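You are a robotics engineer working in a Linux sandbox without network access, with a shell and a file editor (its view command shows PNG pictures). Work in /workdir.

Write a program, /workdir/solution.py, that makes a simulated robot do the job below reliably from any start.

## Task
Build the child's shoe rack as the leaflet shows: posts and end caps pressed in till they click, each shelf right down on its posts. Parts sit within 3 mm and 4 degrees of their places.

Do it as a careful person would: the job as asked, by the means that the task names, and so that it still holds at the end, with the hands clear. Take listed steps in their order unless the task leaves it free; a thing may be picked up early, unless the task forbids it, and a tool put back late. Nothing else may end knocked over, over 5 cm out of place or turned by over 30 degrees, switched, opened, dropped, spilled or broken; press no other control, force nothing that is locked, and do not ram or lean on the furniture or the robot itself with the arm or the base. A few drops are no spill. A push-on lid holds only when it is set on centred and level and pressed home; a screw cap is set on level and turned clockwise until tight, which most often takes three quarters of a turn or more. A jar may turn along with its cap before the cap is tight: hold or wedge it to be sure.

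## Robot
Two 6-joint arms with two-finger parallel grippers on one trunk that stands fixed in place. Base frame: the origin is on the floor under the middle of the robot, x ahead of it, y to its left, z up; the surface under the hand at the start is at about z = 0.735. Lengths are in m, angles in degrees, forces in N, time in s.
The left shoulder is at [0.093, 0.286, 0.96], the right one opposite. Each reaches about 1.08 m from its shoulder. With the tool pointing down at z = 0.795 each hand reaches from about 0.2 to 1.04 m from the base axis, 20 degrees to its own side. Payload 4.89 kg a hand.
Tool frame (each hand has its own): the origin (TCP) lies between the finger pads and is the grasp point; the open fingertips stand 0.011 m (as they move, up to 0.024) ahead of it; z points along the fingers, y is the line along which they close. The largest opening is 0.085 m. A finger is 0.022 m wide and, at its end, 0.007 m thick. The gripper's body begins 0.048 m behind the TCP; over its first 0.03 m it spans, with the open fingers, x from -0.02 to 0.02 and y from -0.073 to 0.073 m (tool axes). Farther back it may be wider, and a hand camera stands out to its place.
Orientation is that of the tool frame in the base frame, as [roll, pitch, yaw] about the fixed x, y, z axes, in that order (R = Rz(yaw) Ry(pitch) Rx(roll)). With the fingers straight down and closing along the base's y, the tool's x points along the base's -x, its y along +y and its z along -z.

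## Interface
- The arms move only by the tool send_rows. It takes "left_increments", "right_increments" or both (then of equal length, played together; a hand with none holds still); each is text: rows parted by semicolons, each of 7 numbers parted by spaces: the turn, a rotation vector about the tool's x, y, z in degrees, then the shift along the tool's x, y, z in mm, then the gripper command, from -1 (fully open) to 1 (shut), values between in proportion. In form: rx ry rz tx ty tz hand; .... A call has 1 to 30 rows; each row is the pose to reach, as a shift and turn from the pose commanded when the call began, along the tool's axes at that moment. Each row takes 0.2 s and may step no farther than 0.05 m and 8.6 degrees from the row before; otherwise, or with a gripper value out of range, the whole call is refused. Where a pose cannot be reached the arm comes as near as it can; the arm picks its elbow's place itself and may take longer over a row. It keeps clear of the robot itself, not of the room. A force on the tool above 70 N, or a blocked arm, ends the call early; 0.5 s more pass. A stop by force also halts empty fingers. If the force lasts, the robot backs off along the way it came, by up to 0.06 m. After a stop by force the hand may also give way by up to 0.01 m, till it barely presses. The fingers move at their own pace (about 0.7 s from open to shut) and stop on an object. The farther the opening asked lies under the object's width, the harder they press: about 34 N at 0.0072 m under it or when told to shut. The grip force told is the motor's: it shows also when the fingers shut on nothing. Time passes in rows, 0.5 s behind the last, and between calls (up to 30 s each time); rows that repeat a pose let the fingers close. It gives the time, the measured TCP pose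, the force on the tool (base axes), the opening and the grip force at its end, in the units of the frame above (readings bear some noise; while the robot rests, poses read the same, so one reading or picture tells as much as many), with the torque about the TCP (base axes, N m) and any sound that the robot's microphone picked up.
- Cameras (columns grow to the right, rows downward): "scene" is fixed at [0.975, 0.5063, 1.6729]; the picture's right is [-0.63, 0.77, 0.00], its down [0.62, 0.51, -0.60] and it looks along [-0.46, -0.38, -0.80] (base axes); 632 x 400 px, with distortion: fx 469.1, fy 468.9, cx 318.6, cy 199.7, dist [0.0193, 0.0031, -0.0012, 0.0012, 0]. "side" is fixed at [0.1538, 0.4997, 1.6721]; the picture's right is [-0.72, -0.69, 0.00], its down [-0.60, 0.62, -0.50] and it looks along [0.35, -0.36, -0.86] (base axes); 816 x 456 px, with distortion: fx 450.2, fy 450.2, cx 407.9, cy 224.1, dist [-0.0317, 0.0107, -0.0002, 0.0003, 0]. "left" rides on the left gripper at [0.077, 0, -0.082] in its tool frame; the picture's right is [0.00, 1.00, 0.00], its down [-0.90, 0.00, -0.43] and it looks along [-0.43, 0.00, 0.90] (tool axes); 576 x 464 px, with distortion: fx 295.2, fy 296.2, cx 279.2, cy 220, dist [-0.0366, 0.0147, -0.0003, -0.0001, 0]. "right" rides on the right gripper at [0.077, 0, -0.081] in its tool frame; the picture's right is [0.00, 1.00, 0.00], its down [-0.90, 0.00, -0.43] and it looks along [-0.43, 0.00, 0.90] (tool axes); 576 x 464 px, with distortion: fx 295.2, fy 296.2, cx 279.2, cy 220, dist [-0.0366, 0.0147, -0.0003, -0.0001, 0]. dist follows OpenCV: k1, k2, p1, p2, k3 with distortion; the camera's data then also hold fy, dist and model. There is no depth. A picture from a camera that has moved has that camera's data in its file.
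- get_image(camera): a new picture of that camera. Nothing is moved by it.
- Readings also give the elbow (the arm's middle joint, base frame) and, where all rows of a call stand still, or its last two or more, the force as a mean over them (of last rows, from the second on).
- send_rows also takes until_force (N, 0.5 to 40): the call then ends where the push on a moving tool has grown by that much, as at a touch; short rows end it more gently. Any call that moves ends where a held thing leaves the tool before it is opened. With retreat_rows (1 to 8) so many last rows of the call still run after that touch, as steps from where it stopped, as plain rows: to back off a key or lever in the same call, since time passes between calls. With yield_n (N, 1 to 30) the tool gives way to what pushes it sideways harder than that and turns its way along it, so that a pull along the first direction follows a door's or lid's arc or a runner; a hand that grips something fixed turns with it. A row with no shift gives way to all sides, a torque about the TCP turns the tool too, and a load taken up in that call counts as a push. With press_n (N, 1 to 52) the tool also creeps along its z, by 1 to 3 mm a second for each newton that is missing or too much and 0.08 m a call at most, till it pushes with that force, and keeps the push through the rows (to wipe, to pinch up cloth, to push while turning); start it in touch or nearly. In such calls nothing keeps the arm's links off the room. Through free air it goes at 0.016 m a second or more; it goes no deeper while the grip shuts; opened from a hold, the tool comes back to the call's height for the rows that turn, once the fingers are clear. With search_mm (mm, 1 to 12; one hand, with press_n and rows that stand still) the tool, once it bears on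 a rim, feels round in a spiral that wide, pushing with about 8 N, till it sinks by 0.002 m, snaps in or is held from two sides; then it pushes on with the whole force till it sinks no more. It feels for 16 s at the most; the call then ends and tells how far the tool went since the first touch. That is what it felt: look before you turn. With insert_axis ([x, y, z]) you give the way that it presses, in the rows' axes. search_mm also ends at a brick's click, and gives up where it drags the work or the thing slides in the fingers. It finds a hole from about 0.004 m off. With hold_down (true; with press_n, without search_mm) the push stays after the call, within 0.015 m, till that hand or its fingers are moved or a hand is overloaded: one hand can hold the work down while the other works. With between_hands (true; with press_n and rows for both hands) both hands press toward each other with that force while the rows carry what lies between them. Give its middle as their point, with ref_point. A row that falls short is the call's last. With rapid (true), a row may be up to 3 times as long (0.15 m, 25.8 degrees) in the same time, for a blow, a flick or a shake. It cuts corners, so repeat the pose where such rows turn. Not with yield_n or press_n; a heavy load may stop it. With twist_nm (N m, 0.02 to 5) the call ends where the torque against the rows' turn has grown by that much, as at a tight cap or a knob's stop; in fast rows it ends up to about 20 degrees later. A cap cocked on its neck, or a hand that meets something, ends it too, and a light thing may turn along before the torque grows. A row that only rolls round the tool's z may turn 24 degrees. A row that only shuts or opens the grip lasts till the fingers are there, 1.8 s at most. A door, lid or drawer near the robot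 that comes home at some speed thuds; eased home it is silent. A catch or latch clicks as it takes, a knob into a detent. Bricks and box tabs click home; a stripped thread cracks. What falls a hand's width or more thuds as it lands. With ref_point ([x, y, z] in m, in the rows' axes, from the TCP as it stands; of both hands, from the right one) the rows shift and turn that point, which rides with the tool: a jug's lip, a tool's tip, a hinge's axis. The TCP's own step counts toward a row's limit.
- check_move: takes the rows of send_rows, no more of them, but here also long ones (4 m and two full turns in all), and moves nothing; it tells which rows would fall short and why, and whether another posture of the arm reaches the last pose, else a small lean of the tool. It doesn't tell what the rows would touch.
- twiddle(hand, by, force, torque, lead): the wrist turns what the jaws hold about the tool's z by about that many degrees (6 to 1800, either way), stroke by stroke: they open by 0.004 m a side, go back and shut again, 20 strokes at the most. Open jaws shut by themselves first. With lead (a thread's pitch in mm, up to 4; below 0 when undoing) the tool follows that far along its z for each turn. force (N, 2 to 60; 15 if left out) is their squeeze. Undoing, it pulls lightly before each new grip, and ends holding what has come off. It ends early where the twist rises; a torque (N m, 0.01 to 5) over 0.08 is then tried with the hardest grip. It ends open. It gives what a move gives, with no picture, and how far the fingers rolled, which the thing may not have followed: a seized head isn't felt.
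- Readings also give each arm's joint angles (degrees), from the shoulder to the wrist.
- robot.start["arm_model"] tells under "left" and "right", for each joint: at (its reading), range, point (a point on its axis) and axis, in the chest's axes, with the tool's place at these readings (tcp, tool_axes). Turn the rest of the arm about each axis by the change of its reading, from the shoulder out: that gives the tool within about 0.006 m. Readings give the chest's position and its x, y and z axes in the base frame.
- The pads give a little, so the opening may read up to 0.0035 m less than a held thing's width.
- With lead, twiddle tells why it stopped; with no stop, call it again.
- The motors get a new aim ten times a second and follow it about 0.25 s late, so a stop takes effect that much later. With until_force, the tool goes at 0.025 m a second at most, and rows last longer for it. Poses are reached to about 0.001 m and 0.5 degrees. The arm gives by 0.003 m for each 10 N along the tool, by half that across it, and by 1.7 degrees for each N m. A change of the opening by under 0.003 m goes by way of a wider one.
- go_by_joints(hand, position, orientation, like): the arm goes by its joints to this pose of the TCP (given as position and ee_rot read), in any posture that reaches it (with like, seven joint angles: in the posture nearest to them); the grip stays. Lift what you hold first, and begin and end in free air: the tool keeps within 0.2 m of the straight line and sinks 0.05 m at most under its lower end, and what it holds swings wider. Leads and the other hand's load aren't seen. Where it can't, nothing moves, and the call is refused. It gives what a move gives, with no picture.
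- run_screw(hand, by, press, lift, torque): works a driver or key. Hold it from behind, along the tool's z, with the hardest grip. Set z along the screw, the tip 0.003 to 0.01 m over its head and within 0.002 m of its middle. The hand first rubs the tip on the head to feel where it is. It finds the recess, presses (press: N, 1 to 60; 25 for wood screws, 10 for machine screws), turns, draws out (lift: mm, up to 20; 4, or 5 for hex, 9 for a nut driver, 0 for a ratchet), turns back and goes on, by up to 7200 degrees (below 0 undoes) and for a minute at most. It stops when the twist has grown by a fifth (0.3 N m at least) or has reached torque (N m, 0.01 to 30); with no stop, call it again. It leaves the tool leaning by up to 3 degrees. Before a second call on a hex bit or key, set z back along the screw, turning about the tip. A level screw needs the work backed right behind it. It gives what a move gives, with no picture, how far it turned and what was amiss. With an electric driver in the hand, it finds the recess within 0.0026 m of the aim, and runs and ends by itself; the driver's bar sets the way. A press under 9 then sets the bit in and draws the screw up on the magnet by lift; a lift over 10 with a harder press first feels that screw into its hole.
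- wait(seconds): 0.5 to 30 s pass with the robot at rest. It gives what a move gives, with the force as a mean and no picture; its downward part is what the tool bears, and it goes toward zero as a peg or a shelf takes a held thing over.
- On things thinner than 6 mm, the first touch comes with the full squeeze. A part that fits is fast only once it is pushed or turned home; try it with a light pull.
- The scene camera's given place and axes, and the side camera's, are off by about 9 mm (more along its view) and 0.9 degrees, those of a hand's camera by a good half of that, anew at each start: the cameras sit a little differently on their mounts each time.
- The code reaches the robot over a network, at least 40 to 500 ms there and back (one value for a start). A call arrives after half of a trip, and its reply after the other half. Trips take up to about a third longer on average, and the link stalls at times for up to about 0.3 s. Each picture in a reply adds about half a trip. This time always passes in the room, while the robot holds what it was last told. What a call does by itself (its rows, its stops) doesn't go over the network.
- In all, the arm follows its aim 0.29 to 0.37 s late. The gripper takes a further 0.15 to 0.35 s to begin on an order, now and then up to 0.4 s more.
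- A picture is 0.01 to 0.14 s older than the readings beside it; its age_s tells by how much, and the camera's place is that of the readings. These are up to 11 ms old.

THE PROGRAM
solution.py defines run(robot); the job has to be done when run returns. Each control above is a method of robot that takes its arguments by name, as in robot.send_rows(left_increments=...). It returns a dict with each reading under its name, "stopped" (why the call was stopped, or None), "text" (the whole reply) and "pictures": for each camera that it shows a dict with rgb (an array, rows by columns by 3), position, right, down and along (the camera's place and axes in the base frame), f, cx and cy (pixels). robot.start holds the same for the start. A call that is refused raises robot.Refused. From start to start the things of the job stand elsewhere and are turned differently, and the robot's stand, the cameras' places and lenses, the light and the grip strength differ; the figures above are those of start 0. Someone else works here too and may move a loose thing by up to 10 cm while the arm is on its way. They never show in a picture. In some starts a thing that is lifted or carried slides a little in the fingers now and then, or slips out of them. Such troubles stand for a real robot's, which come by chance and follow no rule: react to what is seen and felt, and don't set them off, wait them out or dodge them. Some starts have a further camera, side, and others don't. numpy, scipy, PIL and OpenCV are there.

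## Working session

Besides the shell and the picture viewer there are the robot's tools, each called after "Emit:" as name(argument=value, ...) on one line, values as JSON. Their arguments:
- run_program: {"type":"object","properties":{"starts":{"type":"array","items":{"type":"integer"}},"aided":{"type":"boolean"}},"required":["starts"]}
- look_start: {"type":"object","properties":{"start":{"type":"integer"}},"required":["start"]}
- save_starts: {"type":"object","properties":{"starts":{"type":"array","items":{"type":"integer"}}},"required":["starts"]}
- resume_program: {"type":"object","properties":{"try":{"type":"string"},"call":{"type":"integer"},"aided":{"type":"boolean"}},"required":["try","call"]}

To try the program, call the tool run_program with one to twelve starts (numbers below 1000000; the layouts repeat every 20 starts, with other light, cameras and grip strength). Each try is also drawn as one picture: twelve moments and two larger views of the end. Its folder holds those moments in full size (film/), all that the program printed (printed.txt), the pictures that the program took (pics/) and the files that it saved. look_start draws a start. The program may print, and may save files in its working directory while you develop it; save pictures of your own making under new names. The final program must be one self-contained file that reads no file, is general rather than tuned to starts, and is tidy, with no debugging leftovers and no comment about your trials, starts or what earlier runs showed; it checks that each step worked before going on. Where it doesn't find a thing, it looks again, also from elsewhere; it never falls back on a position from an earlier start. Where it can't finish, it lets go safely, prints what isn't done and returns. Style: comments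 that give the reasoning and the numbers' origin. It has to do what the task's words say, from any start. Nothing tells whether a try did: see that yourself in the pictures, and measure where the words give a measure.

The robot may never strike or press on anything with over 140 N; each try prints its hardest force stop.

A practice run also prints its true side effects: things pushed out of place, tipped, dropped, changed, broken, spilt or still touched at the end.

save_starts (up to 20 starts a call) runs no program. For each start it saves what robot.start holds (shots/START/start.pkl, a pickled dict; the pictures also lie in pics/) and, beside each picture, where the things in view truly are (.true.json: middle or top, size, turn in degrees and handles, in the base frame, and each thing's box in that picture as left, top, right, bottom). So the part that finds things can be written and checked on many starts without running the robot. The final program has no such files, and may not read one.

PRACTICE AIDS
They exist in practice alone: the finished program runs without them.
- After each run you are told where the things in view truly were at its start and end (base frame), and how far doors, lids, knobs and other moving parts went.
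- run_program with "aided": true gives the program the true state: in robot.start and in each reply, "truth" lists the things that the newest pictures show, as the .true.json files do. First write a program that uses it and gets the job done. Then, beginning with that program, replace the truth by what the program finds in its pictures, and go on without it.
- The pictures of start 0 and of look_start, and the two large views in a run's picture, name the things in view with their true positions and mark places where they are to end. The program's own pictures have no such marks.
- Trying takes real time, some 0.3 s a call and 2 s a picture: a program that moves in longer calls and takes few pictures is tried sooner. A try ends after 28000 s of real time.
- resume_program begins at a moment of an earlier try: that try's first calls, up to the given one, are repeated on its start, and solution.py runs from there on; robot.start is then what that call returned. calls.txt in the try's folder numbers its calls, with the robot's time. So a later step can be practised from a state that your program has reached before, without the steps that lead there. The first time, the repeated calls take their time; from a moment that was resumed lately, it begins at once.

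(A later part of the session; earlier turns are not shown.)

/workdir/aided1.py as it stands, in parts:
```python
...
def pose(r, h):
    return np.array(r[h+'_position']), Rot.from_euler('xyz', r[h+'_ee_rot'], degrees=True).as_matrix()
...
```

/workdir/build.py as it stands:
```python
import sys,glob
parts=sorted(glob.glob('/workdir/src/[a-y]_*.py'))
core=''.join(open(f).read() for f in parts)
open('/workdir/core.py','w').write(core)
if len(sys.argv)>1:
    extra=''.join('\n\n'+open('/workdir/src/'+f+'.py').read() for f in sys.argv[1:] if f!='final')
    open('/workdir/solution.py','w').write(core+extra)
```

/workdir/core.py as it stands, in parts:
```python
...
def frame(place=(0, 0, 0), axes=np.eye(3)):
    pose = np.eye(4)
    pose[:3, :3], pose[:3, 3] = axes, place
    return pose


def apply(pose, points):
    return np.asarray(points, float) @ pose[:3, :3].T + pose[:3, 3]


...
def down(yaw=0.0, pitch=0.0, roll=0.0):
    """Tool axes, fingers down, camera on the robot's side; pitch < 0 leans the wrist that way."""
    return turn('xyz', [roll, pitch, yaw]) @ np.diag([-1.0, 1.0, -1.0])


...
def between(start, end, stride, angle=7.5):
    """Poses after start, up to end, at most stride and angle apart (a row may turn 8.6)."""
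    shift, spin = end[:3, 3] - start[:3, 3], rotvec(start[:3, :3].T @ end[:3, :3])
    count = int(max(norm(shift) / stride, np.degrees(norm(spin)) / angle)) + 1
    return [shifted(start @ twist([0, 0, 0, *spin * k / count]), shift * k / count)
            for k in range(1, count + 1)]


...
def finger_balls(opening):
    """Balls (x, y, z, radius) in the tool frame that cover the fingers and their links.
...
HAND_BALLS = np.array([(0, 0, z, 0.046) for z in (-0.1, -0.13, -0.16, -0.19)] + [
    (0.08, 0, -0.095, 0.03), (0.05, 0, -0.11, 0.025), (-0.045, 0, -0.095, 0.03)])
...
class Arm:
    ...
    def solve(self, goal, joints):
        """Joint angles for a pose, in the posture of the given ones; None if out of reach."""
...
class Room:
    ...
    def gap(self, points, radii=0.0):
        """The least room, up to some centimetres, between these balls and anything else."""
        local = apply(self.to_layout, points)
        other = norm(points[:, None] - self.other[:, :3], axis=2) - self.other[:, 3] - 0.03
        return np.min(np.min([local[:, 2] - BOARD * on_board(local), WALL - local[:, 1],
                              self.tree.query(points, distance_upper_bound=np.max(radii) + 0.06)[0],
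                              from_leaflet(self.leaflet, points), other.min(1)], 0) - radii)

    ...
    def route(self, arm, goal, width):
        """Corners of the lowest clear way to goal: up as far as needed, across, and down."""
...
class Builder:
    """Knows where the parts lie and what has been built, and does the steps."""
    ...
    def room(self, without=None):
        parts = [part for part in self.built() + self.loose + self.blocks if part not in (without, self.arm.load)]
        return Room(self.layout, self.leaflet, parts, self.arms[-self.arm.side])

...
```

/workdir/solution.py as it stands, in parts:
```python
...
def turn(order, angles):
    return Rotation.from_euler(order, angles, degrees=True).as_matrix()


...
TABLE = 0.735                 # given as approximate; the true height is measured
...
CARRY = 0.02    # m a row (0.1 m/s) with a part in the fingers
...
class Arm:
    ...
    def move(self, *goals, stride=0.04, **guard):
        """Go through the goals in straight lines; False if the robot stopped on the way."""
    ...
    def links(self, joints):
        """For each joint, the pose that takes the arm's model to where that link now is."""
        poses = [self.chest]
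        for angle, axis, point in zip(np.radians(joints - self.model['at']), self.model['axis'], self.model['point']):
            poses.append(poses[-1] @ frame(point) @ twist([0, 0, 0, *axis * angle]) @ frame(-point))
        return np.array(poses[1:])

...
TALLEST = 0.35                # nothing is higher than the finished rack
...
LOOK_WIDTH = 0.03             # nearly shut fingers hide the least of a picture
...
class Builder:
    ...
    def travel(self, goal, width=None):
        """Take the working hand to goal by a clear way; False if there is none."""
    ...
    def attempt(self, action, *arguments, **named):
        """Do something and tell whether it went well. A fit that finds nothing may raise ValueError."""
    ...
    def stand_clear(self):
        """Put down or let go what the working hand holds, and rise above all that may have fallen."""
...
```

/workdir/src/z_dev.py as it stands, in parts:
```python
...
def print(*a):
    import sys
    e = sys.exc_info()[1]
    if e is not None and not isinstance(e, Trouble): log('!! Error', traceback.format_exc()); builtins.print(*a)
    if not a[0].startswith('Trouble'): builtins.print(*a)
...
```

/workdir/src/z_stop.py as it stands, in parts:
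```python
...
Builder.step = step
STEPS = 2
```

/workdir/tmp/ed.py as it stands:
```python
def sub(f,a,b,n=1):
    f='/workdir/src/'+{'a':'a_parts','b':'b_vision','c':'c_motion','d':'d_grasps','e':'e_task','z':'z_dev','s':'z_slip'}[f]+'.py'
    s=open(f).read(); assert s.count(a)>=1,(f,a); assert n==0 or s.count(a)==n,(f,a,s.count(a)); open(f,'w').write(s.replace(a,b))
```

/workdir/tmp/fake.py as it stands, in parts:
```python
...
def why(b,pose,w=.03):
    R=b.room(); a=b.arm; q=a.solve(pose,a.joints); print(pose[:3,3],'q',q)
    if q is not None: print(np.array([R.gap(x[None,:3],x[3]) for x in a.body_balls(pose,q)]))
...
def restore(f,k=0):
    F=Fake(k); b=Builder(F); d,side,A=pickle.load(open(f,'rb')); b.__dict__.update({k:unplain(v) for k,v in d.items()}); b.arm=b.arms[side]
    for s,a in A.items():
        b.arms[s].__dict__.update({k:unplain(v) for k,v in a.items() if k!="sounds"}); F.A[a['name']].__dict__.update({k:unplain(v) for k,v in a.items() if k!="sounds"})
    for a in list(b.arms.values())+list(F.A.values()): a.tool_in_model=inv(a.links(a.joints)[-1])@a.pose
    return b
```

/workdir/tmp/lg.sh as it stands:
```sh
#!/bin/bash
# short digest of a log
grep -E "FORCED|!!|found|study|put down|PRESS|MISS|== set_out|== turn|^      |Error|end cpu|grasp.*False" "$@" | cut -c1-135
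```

Emit:
resume_program(try="026_start12", call=347, aided=true)

```text
start 12: the program ran to its end; ended at 638 s after 2 calls; force stops 0; side effects: none; picture: runs/034_start12/film.png
truly, at the start (base frame, m): blue rack shelf middle [0.552, -0.008, 0.761], turned -90.0 degrees; yellow rack shelf middle [0.447, 0.295, 0.761], turned -90.0 degrees; red rack shelf middle [0.447, -0.311, 0.761], turned -90.0 degrees; steel post middle [0.625, 0.355, 0.817], turned -90.0 degrees; steel post middle [0.625, 0.303, 0.817], turned -90.0 degrees; steel post middle [0.625, 0.251, 0.817], turned -90.0 degrees; steel post middle [0.625, 0.199, 0.817], turned -90.0 degrees; steel post middle [0.625, -0.215, 0.817], turned -90.0 degrees; steel post middle [0.625, -0.267, 0.817], turned -90.0 degrees; steel post middle [0.625, -0.319, 0.817], turned -90.0 degrees; steel post middle [0.625, -0.371, 0.817], turned -90.0 degrees; end cap middle [0.383, 0.126, 0.758], turned 146.0 degrees; end cap middle [0.377, 0.022, 0.758], turned -90.0 degrees; end cap middle [0.377, -0.038, 0.758], turned -90.0 degrees; end cap middle [0.377, -0.098, 0.758], turned -90.0 degrees; post block middle [0.625, -0.293, 0.754], turned -90.0 degrees
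truly, at the end (base frame, m): blue rack shelf middle [0.548, -0.013, 0.761], turned -88.0 degrees; yellow rack shelf middle [0.548, -0.013, 0.905], turned -88.0 degrees; red rack shelf middle [0.38, -0.422, 0.757], turned 73.0 degrees; steel post middle [0.448, 0.105, 0.977], turned -89.0 degrees; steel post middle [0.64, 0.112, 0.977], turned -90.0 degrees; steel post middle [0.448, 0.104, 0.833], turned -88.0 degrees; steel post middle [0.64, 0.112, 0.833], turned 46.0 degrees; steel post middle [0.649, -0.13, 0.833], turned -88.0 degrees; steel post middle [0.457, -0.138, 0.833], turned -88.0 degrees; steel post middle [0.649, -0.13, 0.977], turned -90.0 degrees; steel post middle [0.457, -0.137, 0.977], turned -90.0 degrees; end cap middle [0.384, 0.126, 0.758], turned 146.0 degrees; end cap middle [0.377, 0.022, 0.758], turned -90.0 degrees; end cap middle [0.377, -0.038, 0.758], turned -90.0 degrees; end cap middle [0.377, -0.098, 0.758], turned -90.0 degrees; rack leaflet middle [0.844, -0.021, 0.868], turned -89.0 degrees
Not fitted: red shelf, cap, cap, cap, cap
349:there is no place to look from; 349:there is no place to look from; 349:there is no place to look from; 349:there is no place to look from; 349:there is no place to look from; 349:there is no place to look from; 349:there is no place to look from; 349:there is no place to look from
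```

```bash
cd /workdir && head -12 runs/034_start12/log.txt | cut -c1-200; cat > tmp/t53.py <<'EOF'
from fake import *
b=restore('/workdir/runs/034_start12/s349.pkl' if os.path.exists('/workdir/runs/034_start12/s349.pkl') else sorted(glob.glob('/workdir/runs/034_start12/s*.pkl'))[0],12)
print(b.arm.name,[(a.pose[:3,3],a.load,a.opening,a.width) for a in b.arms.values()]); print([(p.name,p.middle) for p in b.loose])
b0=restore('/workdir/runs/026_start12/s347.pkl',12)
print(b0.arm.name,[(a.pose[:3,3],a.load,a.opening,a.width) for a in b0.arms.values()])
why(b,b.arm.pose); R=b.room(); h=np.vstack([finger_balls(.03),HAND_BALLS]); print(R.gap(apply(b.arm.pose,h[:,:3]),h[:,3]))
EOF
tmp/r tmp/t53.py; tail -4 runs/034_start12/calls.txt; sed -n 343,348p runs/026_start12/calls.txt
```

```text
   0.0 #347 == search level 1 8
 637.7 #349 !! search: there is no place to look from (pic 0, share 0.00)
 637.7 #349 == search level 1 8
 637.7 #349 !! search: there is no place to look from (pic 0, share 0.00)
 637.7 #349 == search level 1 8
 637.7 #349 !! search: there is no place to look from (pic 0, share 0.00)
 637.7 #349 == search level 1 8
 637.7 #349 !! search: there is no place to look from (pic 0, share 0.00)
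 637.7 #349 == search level 1 8
 637.7 #349 !! search: there is no place to look from (pic 0, share 0.00)
 637.7 #349 == search level 1 8
 637.7 #349 !! search: there is no place to look from (pic 0, share 0.00)
right [(array([0.46, 0.35, 1.19]), None, 0.0304, 0.03), (array([ 0.64, -0.09,  1.15]), None, 0.03, 0.03)]
[('red', array([ 0.45, -0.31,  0.76])), ('cap', array([0.38, 0.02, 0.76])), ('cap', array([ 0.38, -0.1 ,  0.76])), ('cap', array([0.38, 0.13, 0.76])), ('cap', array([ 0.38, -0.04,  0.76]))]
right [(array([0.46, 0.35, 1.19]), None, 0.0304, 0.03), (array([ 0.49, -0.19,  1.13]), None, 0.012, 0.0123)]
[ 0.64 -0.09  1.15] q [15.9 43.4  0.  25.1 44.8 83.4 14.7]
[0.47 0.49 0.46 0.41 0.37 0.35 0.34 0.34 0.32 0.3  0.25 0.25 0.26 0.27 0.35 0.32 0.22]
0.08183102248739166
346 634.2 s send_rows
347 635.6 s send_rows
348 637.7 s send_rows
349 638.0 s get_image
343 629.3 s send_rows
344 630.9 s send_rows
345 632.6 s send_rows
346 634.2 s send_rows
347 635.6 s send_rows
348 637.8 s send_rows
```

```bash
cd /workdir && cat > tmp/t53.py <<'EOF'
from fake import *
b=restore('/workdir/runs/034_start12/s349.pkl',12)
arm=b.arm; print(b.layout, b.leaflet); R=b.room()
point=apply(b.layout,(.16,-.3,0))
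for farther, pitch in itertools.product((0, 0.1), (25, 10, 0, -10)):
    axes=down(0,pitch); camera = axes @ arm.mount[:3]
    goal = frame(point - camera[:, 2] * (.52+farther) - camera[:, 3], axes)
    q=arm.joints; out=[]
    for p in [arm.pose]+between(arm.pose,goal,.025):
        q=arm.solve(p,q)
        if q is None: out.append(None); break
        out.append(round(q[3]))
    print(pitch,goal[:3,3],out,R.route(arm,goal,.03) is not None)
print(arm.mount)
EOF
tmp/r tmp/t53.py
```

```text
[[ 1.   -0.    0.    0.55]
 [ 0.    1.    0.   -0.01]
 [ 0.    0.    1.    0.74]
 [ 0.    0.    0.    1.  ]] [[ 1.   -0.03  0.    0.75]
 [ 0.03  1.   -0.   -0.02]
 [-0.    0.    1.    0.74]
 [ 0.    0.    0.    1.  ]]
25 [ 0.74 -0.31  1.15] [25, 25, 25, 24, None] False
10 [ 0.64 -0.31  1.14] [25, 34, 41, 46, 51, 55, 59, 63, 66, 69] True
0 [ 0.57 -0.31  1.12] [25, 38, 47, 54, 61, 67, 73, 78, 83, 88, 92] True
-10 [ 0.5  -0.31  1.09] [25, 40, 52, 61, 69, 76, 83, 90, 96, 101, 107, 112] True
25 [ 0.74 -0.31  1.25] [25, None] False
10 [ 0.61 -0.31  1.24] [25, 32, 36, 40, 43, 46, 49, 51, 53, 54, 56] True
0 [ 0.52 -0.31  1.21] [25, 36, 44, 51, 56, 61, 66, 70, 74, 77, 81, 84] True
-10 [ 0.44 -0.31  1.17] [25, 39, 49, 58, 65, 72, 78, 84, 89, 93, 98, 102, 106] True
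[[ 0.   -0.9  -0.43  0.08]
 [ 1.    0.    0.   -0.  ]
 [-0.   -0.43  0.9  -0.08]
 [ 0.    0.    0.    1.  ]]
```

```bash
cd /workdir && cat > tmp/e4.py <<'EOF'
from ed import sub
sub('c','''        self.pose = frame(reply[self.name + '_position'], turn('xyz', reply[self.name + '_ee_rot']))
        self.joints = np.array(reply[self.name + '_joint angles'], float)
        self.tool_in_model = inv(self.links(self.joints)[-1]) @ self.pose   # so that it is exact right here
''','''        self.joints = np.array(reply[self.name + '_joint angles'], float)
        self.is_at(frame(reply[self.name + '_position'], turn('xyz', reply[self.name + '_ee_rot'])))
''')
sub('c','''    def read(self, reply):
''','''    def is_at(self, pose):
        self.pose = pose
        self.tool_in_model = inv(self.links(self.joints)[-1]) @ pose   # so that the model is exact right here

    def read(self, reply):
''')
sub('c','''        self.pose = view.tool   # newer''','''        self.is_at(view.tool)   # newer''')
sub('c','''np.minimum(low, self.joints - 1), np.maximum(high, self.joints + 1)''','''np.minimum(low, self.joints - 2), np.maximum(high, self.joints + 2)''')
sub('e','''        for x in (-0.1, -0.05, 0.0):
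            if self.travel(frame(apply(self.layout, (x, 0.36 * self.arm.side, 0.45)), down()), LOOK_WIDTH):
                return
''','''        goals = [frame(apply(self.layout, (x, 0.36 * self.arm.side, 0.45)), down()) for x in (-0.1, -0.05, 0.0)]
        if not any(self.travel(goal, LOOK_WIDTH) for goal in goals) and self.arm.pose[2, 3] > TABLE + TALLEST + 0.03:
            self.arm.move(goals[1], stride=CARRY)   # hemmed in by the margins; up here the straight way is free
''')
sub('e','''                self.stand_clear()
                sure = ''','''                self.stand_clear()
                if self.setbacks > 1:   # the arm's own posture may be what hinders it
                    self.attempt(self.park)
                sure = ''')
EOF
tmp/r tmp/e4.py; python3 build.py z_dev z_resume z_stop; sed -i 's/STEPS = 2/STEPS = 3/' solution.py
```

```text
(no output)
```

Emit:
resume_program(try="026_start12", call=347, aided=true)

```text
start 12: the program ran to its end; ended at 810 s after 78 calls; force stops 0; side effects: none; picture: runs/035_start12/film.png
truly, at the start (base frame, m): blue rack shelf middle [0.552, -0.008, 0.761], turned -90.0 degrees; yellow rack shelf middle [0.447, 0.295, 0.761], turned -90.0 degrees; red rack shelf middle [0.447, -0.311, 0.761], turned -90.0 degrees; steel post middle [0.625, 0.355, 0.817], turned -90.0 degrees; steel post middle [0.625, 0.303, 0.817], turned -90.0 degrees; steel post middle [0.625, 0.251, 0.817], turned -90.0 degrees; steel post middle [0.625, 0.199, 0.817], turned -90.0 degrees; steel post middle [0.625, -0.215, 0.817], turned -90.0 degrees; steel post middle [0.625, -0.267, 0.817], turned -90.0 degrees; steel post middle [0.625, -0.319, 0.817], turned -90.0 degrees; steel post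 middle [0.625, -0.371, 0.817], turned -90.0 degrees; end cap middle [0.383, 0.126, 0.758], turned 146.0 degrees; end cap middle [0.377, 0.022, 0.758], turned -90.0 degrees; end cap middle [0.377, -0.038, 0.758], turned -90.0 degrees; end cap middle [0.377, -0.098, 0.758], turned -90.0 degrees; post block middle [0.625, -0.293, 0.754], turned -90.0 degrees
truly, at the end (base frame, m): blue rack shelf middle [0.548, -0.013, 0.761], turned -88.0 degrees; yellow rack shelf middle [0.548, -0.013, 0.905], turned -88.0 degrees; red rack shelf middle [0.548, -0.012, 1.049], turned -88.0 degrees; steel post middle [0.448, 0.105, 0.977], turned -89.0 degrees; steel post middle [0.64, 0.112, 0.977], turned -90.0 degrees; steel post middle [0.448, 0.104, 0.833], turned -88.0 degrees; steel post middle [0.64, 0.112, 0.833], turned 46.0 degrees; steel post middle [0.649, -0.13, 0.833], turned -88.0 degrees; steel post middle [0.457, -0.138, 0.833], turned -88.0 degrees; steel post middle [0.649, -0.13, 0.977], turned -90.0 degrees; steel post middle [0.457, -0.137, 0.977], turned -90.0 degrees; end cap middle [0.384, 0.126, 0.758], turned 146.0 degrees; end cap middle [0.377, 0.022, 0.758], turned -90.0 degrees; end cap middle [0.377, -0.038, 0.758], turned -90.0 degrees; end cap middle [0.377, -0.098, 0.758], turned -90.0 degrees
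Not fitted: cap, cap, cap, cap
```

```bash
cd /workdir && cat runs/035_start12/log.txt | cut -c1-170
```

```text
   0.0 #347 == search level 1 8
 665.0 #364   rack p7 0.80 d [-0.1  1.1  0.4] yellow [548.5 -12.6 905.8] yaw 2.3 tilt 0.0 vs truth [0.5 0.4 0.8] tilt 0
 665.0 #364   found p7 cpu 9 missing 0 0 
      red [ 379.8 -422.9  756.7] yaw -16.8 tilt 177.8 vs truth [-0.2 -0.9 -0.3] tilt 178
 665.0 #364 == fit_shelf level 1 8
 675.7 #365 == set_out level 1 8
 675.7 #365   grasp right [  2.2  -0.1 -16.8] slant 180 at [50.  82.  -9.3] way (1, array([-0.6, -1.8, 50. ])) w 29 cpu 0.6
 679.6 #367   locate p8 0.92 red [ 380.5 -422.2  756.5] yaw -16.8 tilt 178.1 vs truth [ 0.5 -0.2 -0.5] tilt 178
 684.8 #370   settle 3 miss 1.0
 684.8 #371   locate p9 0.92 red [ 380.3 -422.1  756.7] yaw -16.7 tilt 178.1 vs truth [ 0.3 -0.1 -0.3] tilt 178
 698.3 #376     r [ 498.  -418.3  769.4] [0.6, -0.6, 0.7] 0.0181 4 stopped in row 
 701.4 #378   put down red [ 446.5 -336.6  761.2] yaw 0.3 tilt 179.7 vs truth [0.5 0.4 0.2] tilt 180
 701.4 #378 == fit_shelf level 1 8
 701.4 #378 == set_out level 1 8
 701.4 #378   grasp right [0.1 0.2 0.3] slant 180 at [ 0.  -0.  -9.3] way (1, array([ 0.2, -0.1, 50. ])) w 29 cpu 0.9
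 703.9 #380   locate p10 0.84 red [ 446.3 -336.6  760.1] yaw 0.4 tilt 179.8 vs truth [ 0.3  0.4 -0.9] tilt 180
 706.9 #382   settle 2 miss 0.4
 706.9 #383   locate p11 0.88 red [ 447.2 -336.3  760.1] yaw 0.5 tilt 179.8 vs truth [ 1.2  0.7 -0.9] tilt 180
 725.1 #389   settle 1 miss 0.3
 729.7 #390   settle 0 miss 0.9
 757.3 #398     l [496.9 292.3 774.1] [-0.4, 0.2, -2.0] 0.0174 4 stopped in row 
 760.4 #400   put down red [460.9 292.2 761. ] yaw 0.1 tilt 0.0 vs truth [2.9 0.2 0. ] tilt 0
 760.4 #400 == fit_shelf level 1 8
 765.3 #402   rack p12 0.79 d [-0.7 -0.1  0.6] yellow [547.7 -12.7 906.5] yaw 2.3 tilt 0.0 vs truth [-0.3  0.3  1.5] tilt 0
 769.1 #404   locate p13 0.90 red [458.1 292.  761.8] yaw 0.2 tilt 0.0 vs truth [ 0.1 -0.   0.8] tilt 0
 769.1 #404   grasp left [0.  0.  0.2] slant 0 at [ 0.   0.  12.2] way (1, array([ 0.,  0., 50.])) w 29 cpu 0.0
 772.2 #406   locate p14 0.86 red [458.6 291.9 761.5] yaw 0.3 tilt 0.0 vs truth [ 0.6 -0.1  0.5] tilt 0
 774.2 #407   settle 1 miss 0.4
 774.2 #408   locate p15 0.85 red [458.8 292.2 761.6] yaw 0.3 tilt 0.0 vs truth [0.8 0.2 0.6] tilt 0
 787.7 #413   held p16 0.84 d [-0.1 -0.1 -0.4] red [ 550.5  -13.2 1095.2] yaw 2.9 tilt 0.5 vs truth [ 0.5 -0.2  0.2] tilt 1 
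 787.7 #413   rack p16 0.86 d [ 0.5 -0.4 -0.1] yellow [548.2 -13.  906.3] yaw 2.4 tilt 0.0 vs truth [ 0.2 -0.   1.3] tilt 0
 794.5 #417   settle 4 miss 0.5
 794.5 #418   held p17 0.83 d [-0. -0. -0.] red [ 548.8  -12.3 1069.6] yaw 2.4 tilt 0.3 vs truth [ 0.8 -0.3  0.6] tilt 0 
 799.1 #419     l [ 547.5  -12.1 1061.3] [0.7, 0.6, -0.2] 0.0176 10 stopped in row 
 800.7 #420     l [ 547.5  -12.1 1061.2] [-0.3, -1.1, 0.5] 0.0176 13 stopped in row 
 800.7 #420   push short 0.0  
 810.2 #425 end cpu 16
```

View /workdir/runs/035_start12/film.png

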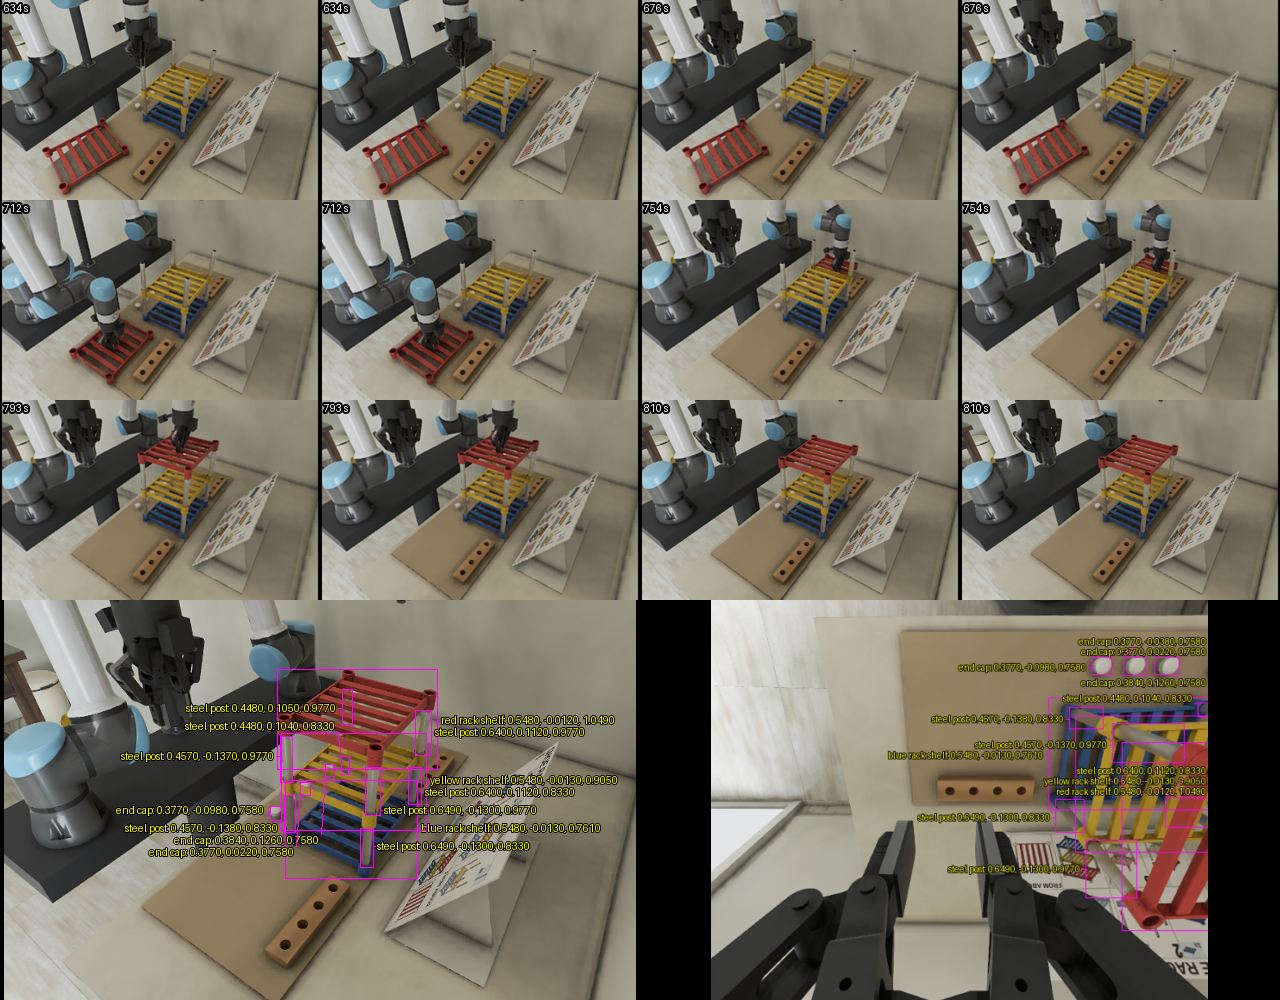

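```bash
cd /workdir && cat > src/z_shelves.py <<'EOF'
CHANCE.update(post=0, cap=0, shelf=1); MOST.update(shelf=2)
_to_do = Builder.to_do
Builder.to_do = lambda self: [] if self.level == 2 else _to_do(self)
EOF
python3 build.py z_dev z_slip z_shelves
```

```text
(no output)
```

Emit:
run_program(starts=[35,38,39,24,30,33], aided=true)

```text
start 35: the program ran to its end; ended at 1037 s after 539 calls; force stops 0; side effects: none; picture: runs/036_start35/film.png
truly, at the start (base frame, m): blue rack shelf middle [0.652, 0.092, 0.761], turned -90.0 degrees; yellow rack shelf middle [0.547, 0.395, 0.761], turned -90.0 degrees; red rack shelf middle [0.547, -0.211, 0.761], turned -90.0 degrees; steel post middle [0.725, 0.455, 0.817], turned -90.0 degrees; steel post middle [0.725, 0.403, 0.817], turned -90.0 degrees; steel post middle [0.725, 0.351, 0.817], turned -90.0 degrees; steel post middle [0.725, 0.299, 0.817], turned -90.0 degrees; steel post middle [0.725, -0.115, 0.817], turned -90.0 degrees; steel post middle [0.725, -0.167, 0.817], turned -90.0 degrees; steel post middle [0.725, -0.219, 0.817], turned -90.0 degrees; steel post middle [0.725, -0.271, 0.817], turned -90.0 degrees; end cap middle [0.501, 0.215, 0.758], turned 89.0 degrees; end cap middle [0.477, 0.122, 0.758], turned -90.0 degrees; end cap middle [0.477, 0.062, 0.758], turned -90.0 degrees; end cap middle [0.477, 0.002, 0.758], turned -90.0 degrees; post block middle [0.725, -0.193, 0.754], turned -90.0 degrees
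truly, at the end (base frame, m): blue rack shelf middle [0.651, 0.092, 0.761], turned -90.0 degrees; yellow rack shelf middle [0.651, 0.092, 0.905], turned -90.0 degrees; red rack shelf middle [0.651, 0.091, 1.049], turned -90.0 degrees; steel post middle [0.747, 0.213, 0.977], turned -90.0 degrees; steel post middle [0.555, 0.213, 0.833], turned -90.0 degrees; steel post middle [0.748, -0.029, 0.977], turned 14.0 degrees; steel post middle [0.747, 0.214, 0.833], turned -90.0 degrees; steel post middle [0.748, -0.028, 0.833], turned -90.0 degrees; steel post middle [0.556, -0.029, 0.833], turned -90.0 degrees; steel post middle [0.556, -0.03, 0.977], turned -90.0 degrees; steel post middle [0.555, 0.212, 0.977], turned -90.0 degrees; end cap middle [0.501, 0.215, 0.758], turned 89.0 degrees; end cap middle [0.477, 0.122, 0.758], turned -90.0 degrees; end cap middle [0.477, 0.062, 0.758], turned -90.0 degrees; end cap middle [0.477, 0.002, 0.758], turned -90.0 degrees
The shoe rack is built.
100:the post lies badly in the fingers; 125:the post is not where it was; 159:the post has left the fingers; 183:there is no room to grasp the post; 203:the post is not where it was; 292:F-yellow; 447:F-red; 495:F-red

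start 38: the program ran to its end; ended at 1031 s after 582 calls; force stops 0; side effects: rack cap0 on the floor; picture: runs/036_start38/film.png
truly, at the start (base frame, m): blue rack shelf middle [0.602, -0.008, 0.761], turned -90.0 degrees; yellow rack shelf middle [0.477, 0.334, 0.761], turned 96.0 degrees; red rack shelf middle [0.497, -0.311, 0.761], turned -90.0 degrees; steel post middle [0.675, 0.355, 0.817], turned -90.0 degrees; steel post middle [0.675, 0.303, 0.817], turned -90.0 degrees; steel post middle [0.675, 0.251, 0.817], turned -90.0 degrees; steel post middle [0.675, 0.199, 0.817], turned -90.0 degrees; steel post middle [0.675, -0.215, 0.817], turned -90.0 degrees; steel post middle [0.675, -0.267, 0.817], turned -90.0 degrees; steel post middle [0.675, -0.319, 0.817], turned -90.0 degrees; steel post middle [0.675, -0.371, 0.817], turned -90.0 degrees; end cap middle [0.429, 0.091, 0.758], turned 77.0 degrees; end cap middle [0.441, 0.007, 0.758], turned -118.0 degrees; end cap middle [0.427, -0.038, 0.758], turned -90.0 degrees; end cap middle [0.449, -0.132, 0.758], turned -109.0 degrees; post block middle [0.675, 0.277, 0.754], turned -90.0 degrees
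truly, at the end (base frame, m): blue rack shelf middle [0.601, -0.01, 0.761], turned -89.0 degrees; yellow rack shelf middle [0.601, -0.011, 0.905], turned 91.0 degrees; red rack shelf middle [0.553, 0.223, 0.847], turned -82.0 degrees; steel post middle [0.504, 0.109, 0.977], turned -90.0 degrees; steel post middle [0.696, 0.111, 0.977], turned -90.0 degrees; steel post middle [0.503, 0.11, 0.833], turned -90.0 degrees; steel post middle [0.695, 0.112, 0.833], turned -89.0 degrees; steel post middle [0.698, -0.13, 0.833], turned -89.0 degrees; steel post middle [0.506, -0.132, 0.833], turned -89.0 degrees; steel post middle [0.698, -0.131, 0.977], turned -90.0 degrees; steel post middle [0.506, -0.133, 0.977], turned -90.0 degrees; end cap middle [0.272, 0.091, 0.014], turned 106.0 degrees; end cap middle [0.441, 0.007, 0.758], turned -118.0 degrees; end cap middle [0.427, -0.038, 0.758], turned -90.0 degrees; end cap middle [0.449, -0.132, 0.758], turned -109.0 degrees
Not fitted: red shelf, cap, cap, cap, cap
122:F-yellow; 187:F-yellow; 329:F-red; 402:F-red; 439:there is no clear way to the red; 475:there is no clear way to the red; 510:there is no clear way to the red; 546:the red shelf is not to be found; 581:there is no clear way to the red

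start 39: the program ran to its end; ended at 669 s after 402 calls; force stops 0; side effects: none; picture: runs/036_start39/film.png
truly, at the start (base frame, m): blue rack shelf middle [0.502, -0.015, 0.761], turned -90.0 degrees; yellow rack shelf middle [0.395, 0.288, 0.761], turned -90.0 degrees; red rack shelf middle [0.397, -0.357, 0.761], turned 95.0 degrees; steel post middle [0.573, 0.349, 0.817], turned -90.0 degrees; steel post middle [0.573, 0.297, 0.817], turned -90.0 degrees; steel post middle [0.573, 0.245, 0.817], turned -90.0 degrees; steel post middle [0.574, 0.193, 0.817], turned -90.0 degrees; steel post middle [0.577, -0.221, 0.817], turned -90.0 degrees; steel post middle [0.577, -0.273, 0.817], turned -90.0 degrees; steel post middle [0.577, -0.325, 0.817], turned -90.0 degrees; steel post middle [0.578, -0.377, 0.817], turned -90.0 degrees; end cap middle [0.328, 0.121, 0.758], turned 7.0 degrees; end cap middle [0.327, 0.014, 0.758], turned -90.0 degrees; end cap middle [0.327, -0.046, 0.758], turned -90.0 degrees; end cap middle [0.328, -0.106, 0.758], turned -90.0 degrees; post block middle [0.573, 0.271, 0.754], turned -90.0 degrees
truly, at the end (base frame, m): blue rack shelf middle [0.5, -0.017, 0.761], turned -88.0 degrees; yellow rack shelf middle [0.5, -0.017, 0.905], turned -88.0 degrees; red rack shelf middle [0.5, -0.017, 1.049], turned 92.0 degrees; steel post middle [0.401, 0.101, 0.977], turned -90.0 degrees; steel post middle [0.592, 0.107, 0.977], turned -90.0 degrees; steel post middle [0.401, 0.101, 0.833], turned -88.0 degrees; steel post middle [0.592, 0.107, 0.833], turned -88.0 degrees; steel post middle [0.6, -0.135, 0.833], turned -88.0 degrees; steel post middle [0.408, -0.141, 0.833], turned -88.0 degrees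; steel post middle [0.6, -0.135, 0.977], turned -90.0 degrees; steel post middle [0.408, -0.141, 0.977], turned -90.0 degrees; end cap middle [0.328, 0.121, 0.758], turned 7.0 degrees; end cap middle [0.327, 0.014, 0.758], turned -90.0 degrees; end cap middle [0.327, -0.046, 0.758], turned -90.0 degrees; end cap middle [0.328, -0.106, 0.758], turned -90.0 degrees
The shoe rack is built.
131:F-yellow; 192:F-yellow; 341:F-red; 379:F-red

start 24: the program ran to its end; ended at 817 s after 483 calls; force stops 0; side effects: rack high was dropped, not set down; rack mid was dropped, not set down; picture: runs/036_start24/film.png
truly, at the start (base frame, m): blue rack shelf middle [0.594, 0.053, 0.761], turned 87.0 degrees; yellow rack shelf middle [0.497, 0.345, 0.761], turned -90.0 degrees; red rack shelf middle [0.497, -0.261, 0.761], turned -90.0 degrees; steel post middle [0.675, 0.405, 0.817], turned -90.0 degrees; steel post middle [0.675, 0.353, 0.817], turned -90.0 degrees; steel post middle [0.675, 0.301, 0.817], turned -90.0 degrees; steel post middle [0.675, 0.249, 0.817], turned -90.0 degrees; steel post middle [0.675, -0.165, 0.817], turned -90.0 degrees; steel post middle [0.675, -0.217, 0.817], turned -90.0 degrees; steel post middle [0.675, -0.269, 0.817], turned -90.0 degrees; steel post middle [0.675, -0.321, 0.817], turned -90.0 degrees; end cap middle [0.416, 0.164, 0.758], turned 168.0 degrees; end cap middle [0.427, 0.072, 0.758], turned -90.0 degrees; end cap middle [0.427, 0.012, 0.758], turned -90.0 degrees; end cap middle [0.427, -0.048, 0.758], turned -90.0 degrees; post block middle [0.675, -0.243, 0.754], turned -90.0 degrees
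truly, at the end (base frame, m): blue rack shelf middle [0.594, 0.053, 0.761], turned 87.0 degrees; yellow rack shelf middle [0.595, 0.053, 0.905], turned -92.0 degrees; red rack shelf middle [0.594, 0.053, 1.049], turned -92.0 degrees; steel post middle [0.504, 0.178, 0.977], turned -90.0 degrees; steel post middle [0.696, 0.169, 0.977], turned -90.0 degrees; steel post middle [0.504, 0.178, 0.833], turned -90.0 degrees; steel post middle [0.696, 0.169, 0.833], turned -90.0 degrees; steel post middle [0.685, -0.072, 0.833], turned -90.0 degrees; steel post middle [0.493, -0.064, 0.833], turned -90.0 degrees; steel post middle [0.685, -0.072, 0.977], turned -90.0 degrees; steel post middle [0.493, -0.064, 0.977], turned -90.0 degrees; end cap middle [0.416, 0.164, 0.758], turned 168.0 degrees; end cap middle [0.427, 0.072, 0.758], turned -90.0 degrees; end cap middle [0.427, 0.012, 0.758], turned -90.0 degrees; end cap middle [0.427, -0.048, 0.758], turned -90.0 degrees
The shoe rack is built.
125:F-yellow; 171:F-yellow; 304:F-red; 376:F-red; 402:the fingers met something on their way t

start 30: the program ran to its end; ended at 598 s after 351 calls; force stops 0; side effects: none; picture: runs/036_start30/film.png
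truly, at the start (base frame, m): blue rack shelf middle [0.452, -0.003, 0.761], turned -90.0 degrees; yellow rack shelf middle [0.346, 0.299, 0.761], turned -90.0 degrees; red rack shelf middle [0.347, -0.307, 0.761], turned -90.0 degrees; steel post middle [0.524, 0.36, 0.817], turned -90.0 degrees; steel post middle [0.524, 0.308, 0.817], turned -90.0 degrees; steel post middle [0.524, 0.256, 0.817], turned -90.0 degrees; steel post middle [0.524, 0.204, 0.817], turned -90.0 degrees; steel post middle [0.525, -0.21, 0.817], turned -90.0 degrees; steel post middle [0.525, -0.262, 0.817], turned -90.0 degrees; steel post middle [0.525, -0.314, 0.817], turned -90.0 degrees; steel post middle [0.526, -0.366, 0.817], turned -90.0 degrees; end cap middle [0.253, 0.116, 0.758], turned -169.0 degrees; end cap middle [0.254, 0.032, 0.758], turned 33.0 degrees; end cap middle [0.277, -0.034, 0.758], turned -90.0 degrees; end cap middle [0.253, -0.13, 0.758], turned -77.0 degrees; rack leaflet middle [0.722, 0.105, 0.868], turned -90.0 degrees
truly, at the end (base frame, m): blue rack shelf middle [0.45, -0.005, 0.761], turned -90.0 degrees; yellow rack shelf middle [0.451, -0.004, 0.905], turned -90.0 degrees; red rack shelf middle [0.451, -0.004, 1.049], turned -90.0 degrees; steel post middle [0.355, 0.117, 0.977], turned -90.0 degrees; steel post middle [0.547, 0.116, 0.977], turned -90.0 degrees; steel post middle [0.355, 0.117, 0.833], turned -90.0 degrees; steel post middle [0.547, 0.116, 0.833], turned -90.0 degrees; steel post middle [0.546, -0.126, 0.833], turned -90.0 degrees; steel post middle [0.354, -0.125, 0.833], turned -90.0 degrees; steel post middle [0.546, -0.126, 0.977], turned -90.0 degrees; steel post middle [0.354, -0.125, 0.977], turned -90.0 degrees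; end cap middle [0.253, 0.116, 0.758], turned -169.0 degrees; end cap middle [0.254, 0.032, 0.758], turned 33.0 degrees; end cap middle [0.277, -0.034, 0.758], turned -90.0 degrees; end cap middle [0.253, -0.13, 0.758], turned -77.0 degrees
The shoe rack is built.
152:F-yellow; 249:F-red; 296:F-red

start 33: the program ran to its end; ended at 895 s after 434 calls; force stops 1, the hardest at 86 N; side effects: none; picture: runs/036_start33/film.png
truly, at the start (base frame, m): blue rack shelf middle [0.552, -0.008, 0.761], turned -90.0 degrees; yellow rack shelf middle [0.447, 0.295, 0.761], turned -90.0 degrees; red rack shelf middle [0.447, -0.311, 0.761], turned -90.0 degrees; steel post middle [0.625, 0.355, 0.817], turned -90.0 degrees; steel post middle [0.625, 0.303, 0.817], turned -90.0 degrees; steel post middle [0.625, 0.251, 0.817], turned -90.0 degrees; steel post middle [0.625, 0.199, 0.817], turned -90.0 degrees; steel post middle [0.625, -0.215, 0.817], turned -90.0 degrees; steel post middle [0.625, -0.267, 0.817], turned -90.0 degrees; steel post middle [0.625, -0.319, 0.817], turned -90.0 degrees; steel post middle [0.625, -0.371, 0.817], turned -90.0 degrees; end cap middle [0.377, 0.082, 0.758], turned -90.0 degrees; end cap middle [0.377, 0.022, 0.758], turned -90.0 degrees; end cap middle [0.377, -0.038, 0.758], turned -90.0 degrees; end cap middle [0.368, -0.139, 0.758], turned 93.0 degrees; post block middle [0.625, 0.277, 0.754], turned -90.0 degrees
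truly, at the end (base frame, m): blue rack shelf middle [0.56, -0.001, 0.761], turned -84.0 degrees; yellow rack shelf middle [0.56, -0.001, 0.905], turned -84.0 degrees; red rack shelf middle [0.56, 0.0, 1.049], turned -84.0 degrees; steel post middle [0.451, 0.109, 0.977], turned -90.0 degrees; steel post middle [0.642, 0.13, 0.977], turned -89.0 degrees; steel post middle [0.451, 0.108, 0.833], turned -84.0 degrees; steel post middle [0.642, 0.13, 0.833], turned -84.0 degrees; steel post middle [0.669, -0.111, 0.833], turned -83.0 degrees; steel post middle [0.478, -0.132, 0.833], turned -83.0 degrees; steel post middle [0.669, -0.11, 0.977], turned -90.0 degrees; steel post middle [0.478, -0.132, 0.977], turned -89.0 degrees; end cap middle [0.377, 0.082, 0.758], turned -90.0 degrees; end cap middle [0.377, 0.022, 0.758], turned -90.0 degrees; end cap middle [0.377, -0.038, 0.758], turned -90.0 degrees; end cap middle [0.368, -0.139, 0.758], turned 93.0 degrees
The shoe rack is built.
125:F-yellow; 126:the hand was stopped on its way; 173:F-yellow; 196:the yellow is not where it was; 331:F-red; 379:F-red
```

```bash
cd /workdir; for s in 24 38 39 30; do echo "--- $s"; tmp/lg.sh runs/036_start$s/log.txt | grep -v "found" | cut -c1-120; done; echo --- 33; grep -A12 "#125" runs/036_start33/log.txt | cut -c1-220 | head -30
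```

```text
--- 24
 184.9 #125 FORCED yellow [-24.7  56.7 211.8]
      yellow [577.  100.3 856.2] yaw -178.0 tilt 26.7 vs truth [ 0.  -1.7  1.2] tilt 27
 220.1 #145 == set_out level 0 4
 244.8 #157   put down yellow [511.3 345.3 760.9] yaw -0.1 tilt 0.0 vs truth [ 1.3  0.3 -0.1] tilt 0
 265.9 #171 FORCED yellow [-92.7 301.9 163.7]
 471.7 #304 FORCED red [ -58.8 -156.2  346.4]
      red [ 540.1 -369.5  757.8] yaw 22.4 tilt 177.6 vs truth [-0.9 -0.5 -0.2] tilt 178
 505.8 #324 == set_out level 1 8
 528.7 #338   put down red [ 510.9 -287.1  761.5] yaw 0.0 tilt 179.6 vs truth [-2.1 -0.1  0.5] tilt 180
 528.7 #338 == set_out level 1 8
 585.8 #362   put down red [497.2 344.6 760.9] yaw -0.1 tilt 0.0 vs truth [-2.8 -0.4 -0.1] tilt 0
 612.2 #376 FORCED red [-71.2 203.3 345.4]
      red [489.6 455.5 756.5] yaw 179.4 tilt 178.1 vs truth [ 0.6 -0.5 -0.5] tilt 178
 649.0 #397 == set_out level 1 8
 656.9 #402 !! pick: the fingers met something on their way to the red (pic 113, share 0.90)
      red [489.4 455.3 757.1] yaw -0.7 tilt 178.0 vs truth [ 0.4 -0.7  0.1] tilt 178
 692.4 #422 == set_out level 1 8
 713.5 #434   put down red [497.9 372.8 761.2] yaw -0.2 tilt 179.9 vs truth [ 0.9 -0.2  0.2] tilt 180
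 713.5 #434 == set_out level 1 8
 770.0 #458   put down red [ 513.1 -261.8  760.9] yaw -0.1 tilt 0.0 vs truth [ 1.1 -0.8 -0.1] tilt 0
 816.6 #483 end cpu 79
--- 38
 171.6 #122 FORCED yellow [-44.7 118.9 208.6]
      yellow [544.7  98.4 781.7] yaw 14.5 tilt 5.7 vs truth [-0.3 -0.6  0.7] tilt 5
 229.6 #158 == set_out level 0 4
 266.0 #169   put down yellow [511.7 296.6 760.5] yaw -0.1 tilt 0.0 vs truth [ 0.7 -0.4 -0.5] tilt 0
 287.5 #187 FORCED yellow [-91.4 274.  172.5]
 517.7 #329 FORCED red [ -56.7 -164.2  347.3]
      red [ 460.7 -320.2  760.8] yaw -3.5 tilt 179.5 vs truth [-0.3 -1.2 -0.2] tilt 180
 574.2 #365 == set_out level 1 8
 652.0 #387   put down red [496.8 295.7 760.5] yaw -0.1 tilt 0.0 vs truth [-0.2 -0.3 -0.5] tilt 0
 676.6 #402 FORCED red [-85.7 250.9 342.2]
      red [552.9 223.  847.3] yaw 8.2 tilt 42.4 vs truth [-0.1 -0.   0.3] tilt 42 
      cap [ 450.3 -128.9  784.2] yaw 180.0 tilt 180.0 vs truth [ 1.3  3.1 26.2] tilt 0
 732.9 #439 == set_out level 1 8
 732.9 #439 !! pick: there is no clear way to the red (pic 147, share 0.30)
      red [552.7 222.9 848.1] yaw 8.1 tilt 42.5 vs truth [-0.3 -0.1  1.1] tilt 42
 805.4 #475 == set_out level 1 8
 805.4 #475 !! pick: there is no clear way to the red (pic 163, share 0.15)
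      red [552.7 222.9 847.8] yaw 8.2 tilt 42.4 vs truth [-0.3 -0.1  0.8] tilt 42
 882.1 #510 == set_out level 1 8
 882.1 #510 !! pick: there is no clear way to the red (pic 179, share 0.34)
      red [552.8 223.1 847.6] yaw 8.1 tilt 42.4 vs truth [-0.2  0.1  0.6] tilt 42
1009.2 #581 == set_out level 1 8
1009.2 #581 !! pick: there is no clear way to the red (pic 211, share 0.00)
1030.8 #582 end cpu 246
--- 39
 190.1 #131 FORCED yellow [-55.6 159.  203.6]
      yellow [400.4 120.1 777.9] yaw -5.0 tilt 6.3 vs truth [-0.6 -0.9  0.9] tilt 6 
      cap [322.3 111.1 768. ] yaw -27.1 tilt 76.3 vs truth [-5.7 -9.9 10. ] tilt 0
 247.5 #167 == set_out level 0 4
 286.4 #178   put down yellow [396.3 288.2 760.8] yaw 0.5 tilt 0.0 vs truth [ 0.3  0.2 -0.2] tilt 0
 307.9 #192 FORCED yellow [-66.1 190.4 203.9]
      yellow [403.4 145.1 850.8] yaw -178.2 tilt 44.9 vs truth [ 1.4  0.1 -0.2] tilt 45
 372.0 #229 == set_out level 0 4
 407.0 #240   put down yellow [396.2 287.6 760.8] yaw 0.5 tilt 0.0 vs truth [ 1.2 -0.4 -0.2] tilt 0
 560.5 #341 FORCED red [-107.3 -343.5  287.4]
 626.6 #379 FORCED red [ -1.7  -3.2 339.1]
      red [ 501.2  -16.6 1049.1] yaw 1.8 tilt 0.0 vs truth [1.2 0.4 0.1] tilt 0
 668.6 #402 end cpu 104
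--- 30
 226.2 #152 FORCED yellow [ -0.8  -3.5 209.6]
      yellow [451.2  -4.2 905.1] yaw 0.1 tilt 0.0 vs truth [ 0.2 -0.2  0.1] tilt 0
 394.6 #249 FORCED red [-28.  -74.1 352.1]
      red [435.7 -90.7 991.6] yaw -10.4 tilt 43.3 vs truth [-0.3 -0.7 -0.4] tilt 43
 434.2 #269 == set_out level 1 8
 461.6 #281   put down red [ 361.2 -307.4  761.4] yaw 0.2 tilt 0.0 vs truth [ 1.2 -0.4  0.4] tilt 0
 488.0 #296 FORCED red [ -63.2 -206.   344.5]
      red [ 304.4 -207.5  854.8] yaw 168.8 tilt 52.0 vs truth [-0.6 -0.5 -1.2] tilt 52
 531.6 #317 == set_out level 1 8
 555.0 #328   put down red [ 347.9 -304.1  761.4] yaw 0.2 tilt 0.0 vs truth [-2.1 -0.1  0.4] tilt 0
 598.1 #351 end cpu 57
--- 33
 228.2 #125 FORCED yellow [ -1.5  -0.6 190.6]
 232.1 #126     l [511.  184.3 987. ] [-0.9, -2.1, -2.1] 0.0207 None stopped in row 13 (left hand): the force on the tool passed its limit at 86 N (the readings are from after the stop); the commanded pose is now the mea
 232.1 #126 !! travel: the hand was stopped on its way (pic 39, share 0.84)
 238.3 #127     l [511.7 186.2 868.7] [-1.3, -1.0, -0.9] 0.0207 4 stopped in row thud
 242.6 #129 == search level 0 4
 269.6 #146   rack p47 0.78 d [11.4  7.3  0. ] blue [561.3  -1.5 761.7] yaw 6.2 tilt 0.0 vs truth [ 0.3 -0.5  0.7] tilt 0
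 269.6 #146   found p47 cpu 10 missing 0 0 
      yellow [545.7 170.  849.4] yaw 165.1 tilt 37.0 vs truth [ 0.7 -1.   0.4] tilt 37
 269.6 #146 == fit_shelf level 0 4
 282.2 #147 == set_out level 0 4
 282.2 #147   grasp left [ -1.9  17.  -14.1] slant 20 at [ 2.1 -0.  11.8] way (1, array([29.5, -5.8, 39.9])) w 29 cpu 0.3
 285.6 #149   locate p48 0.94 yellow [545.5 170.4 849.7] yaw 165.1 tilt 37.1 vs truth [ 0.5 -0.6  0.7] tilt 37
 289.1 #151   settle 2 miss 0.4
```

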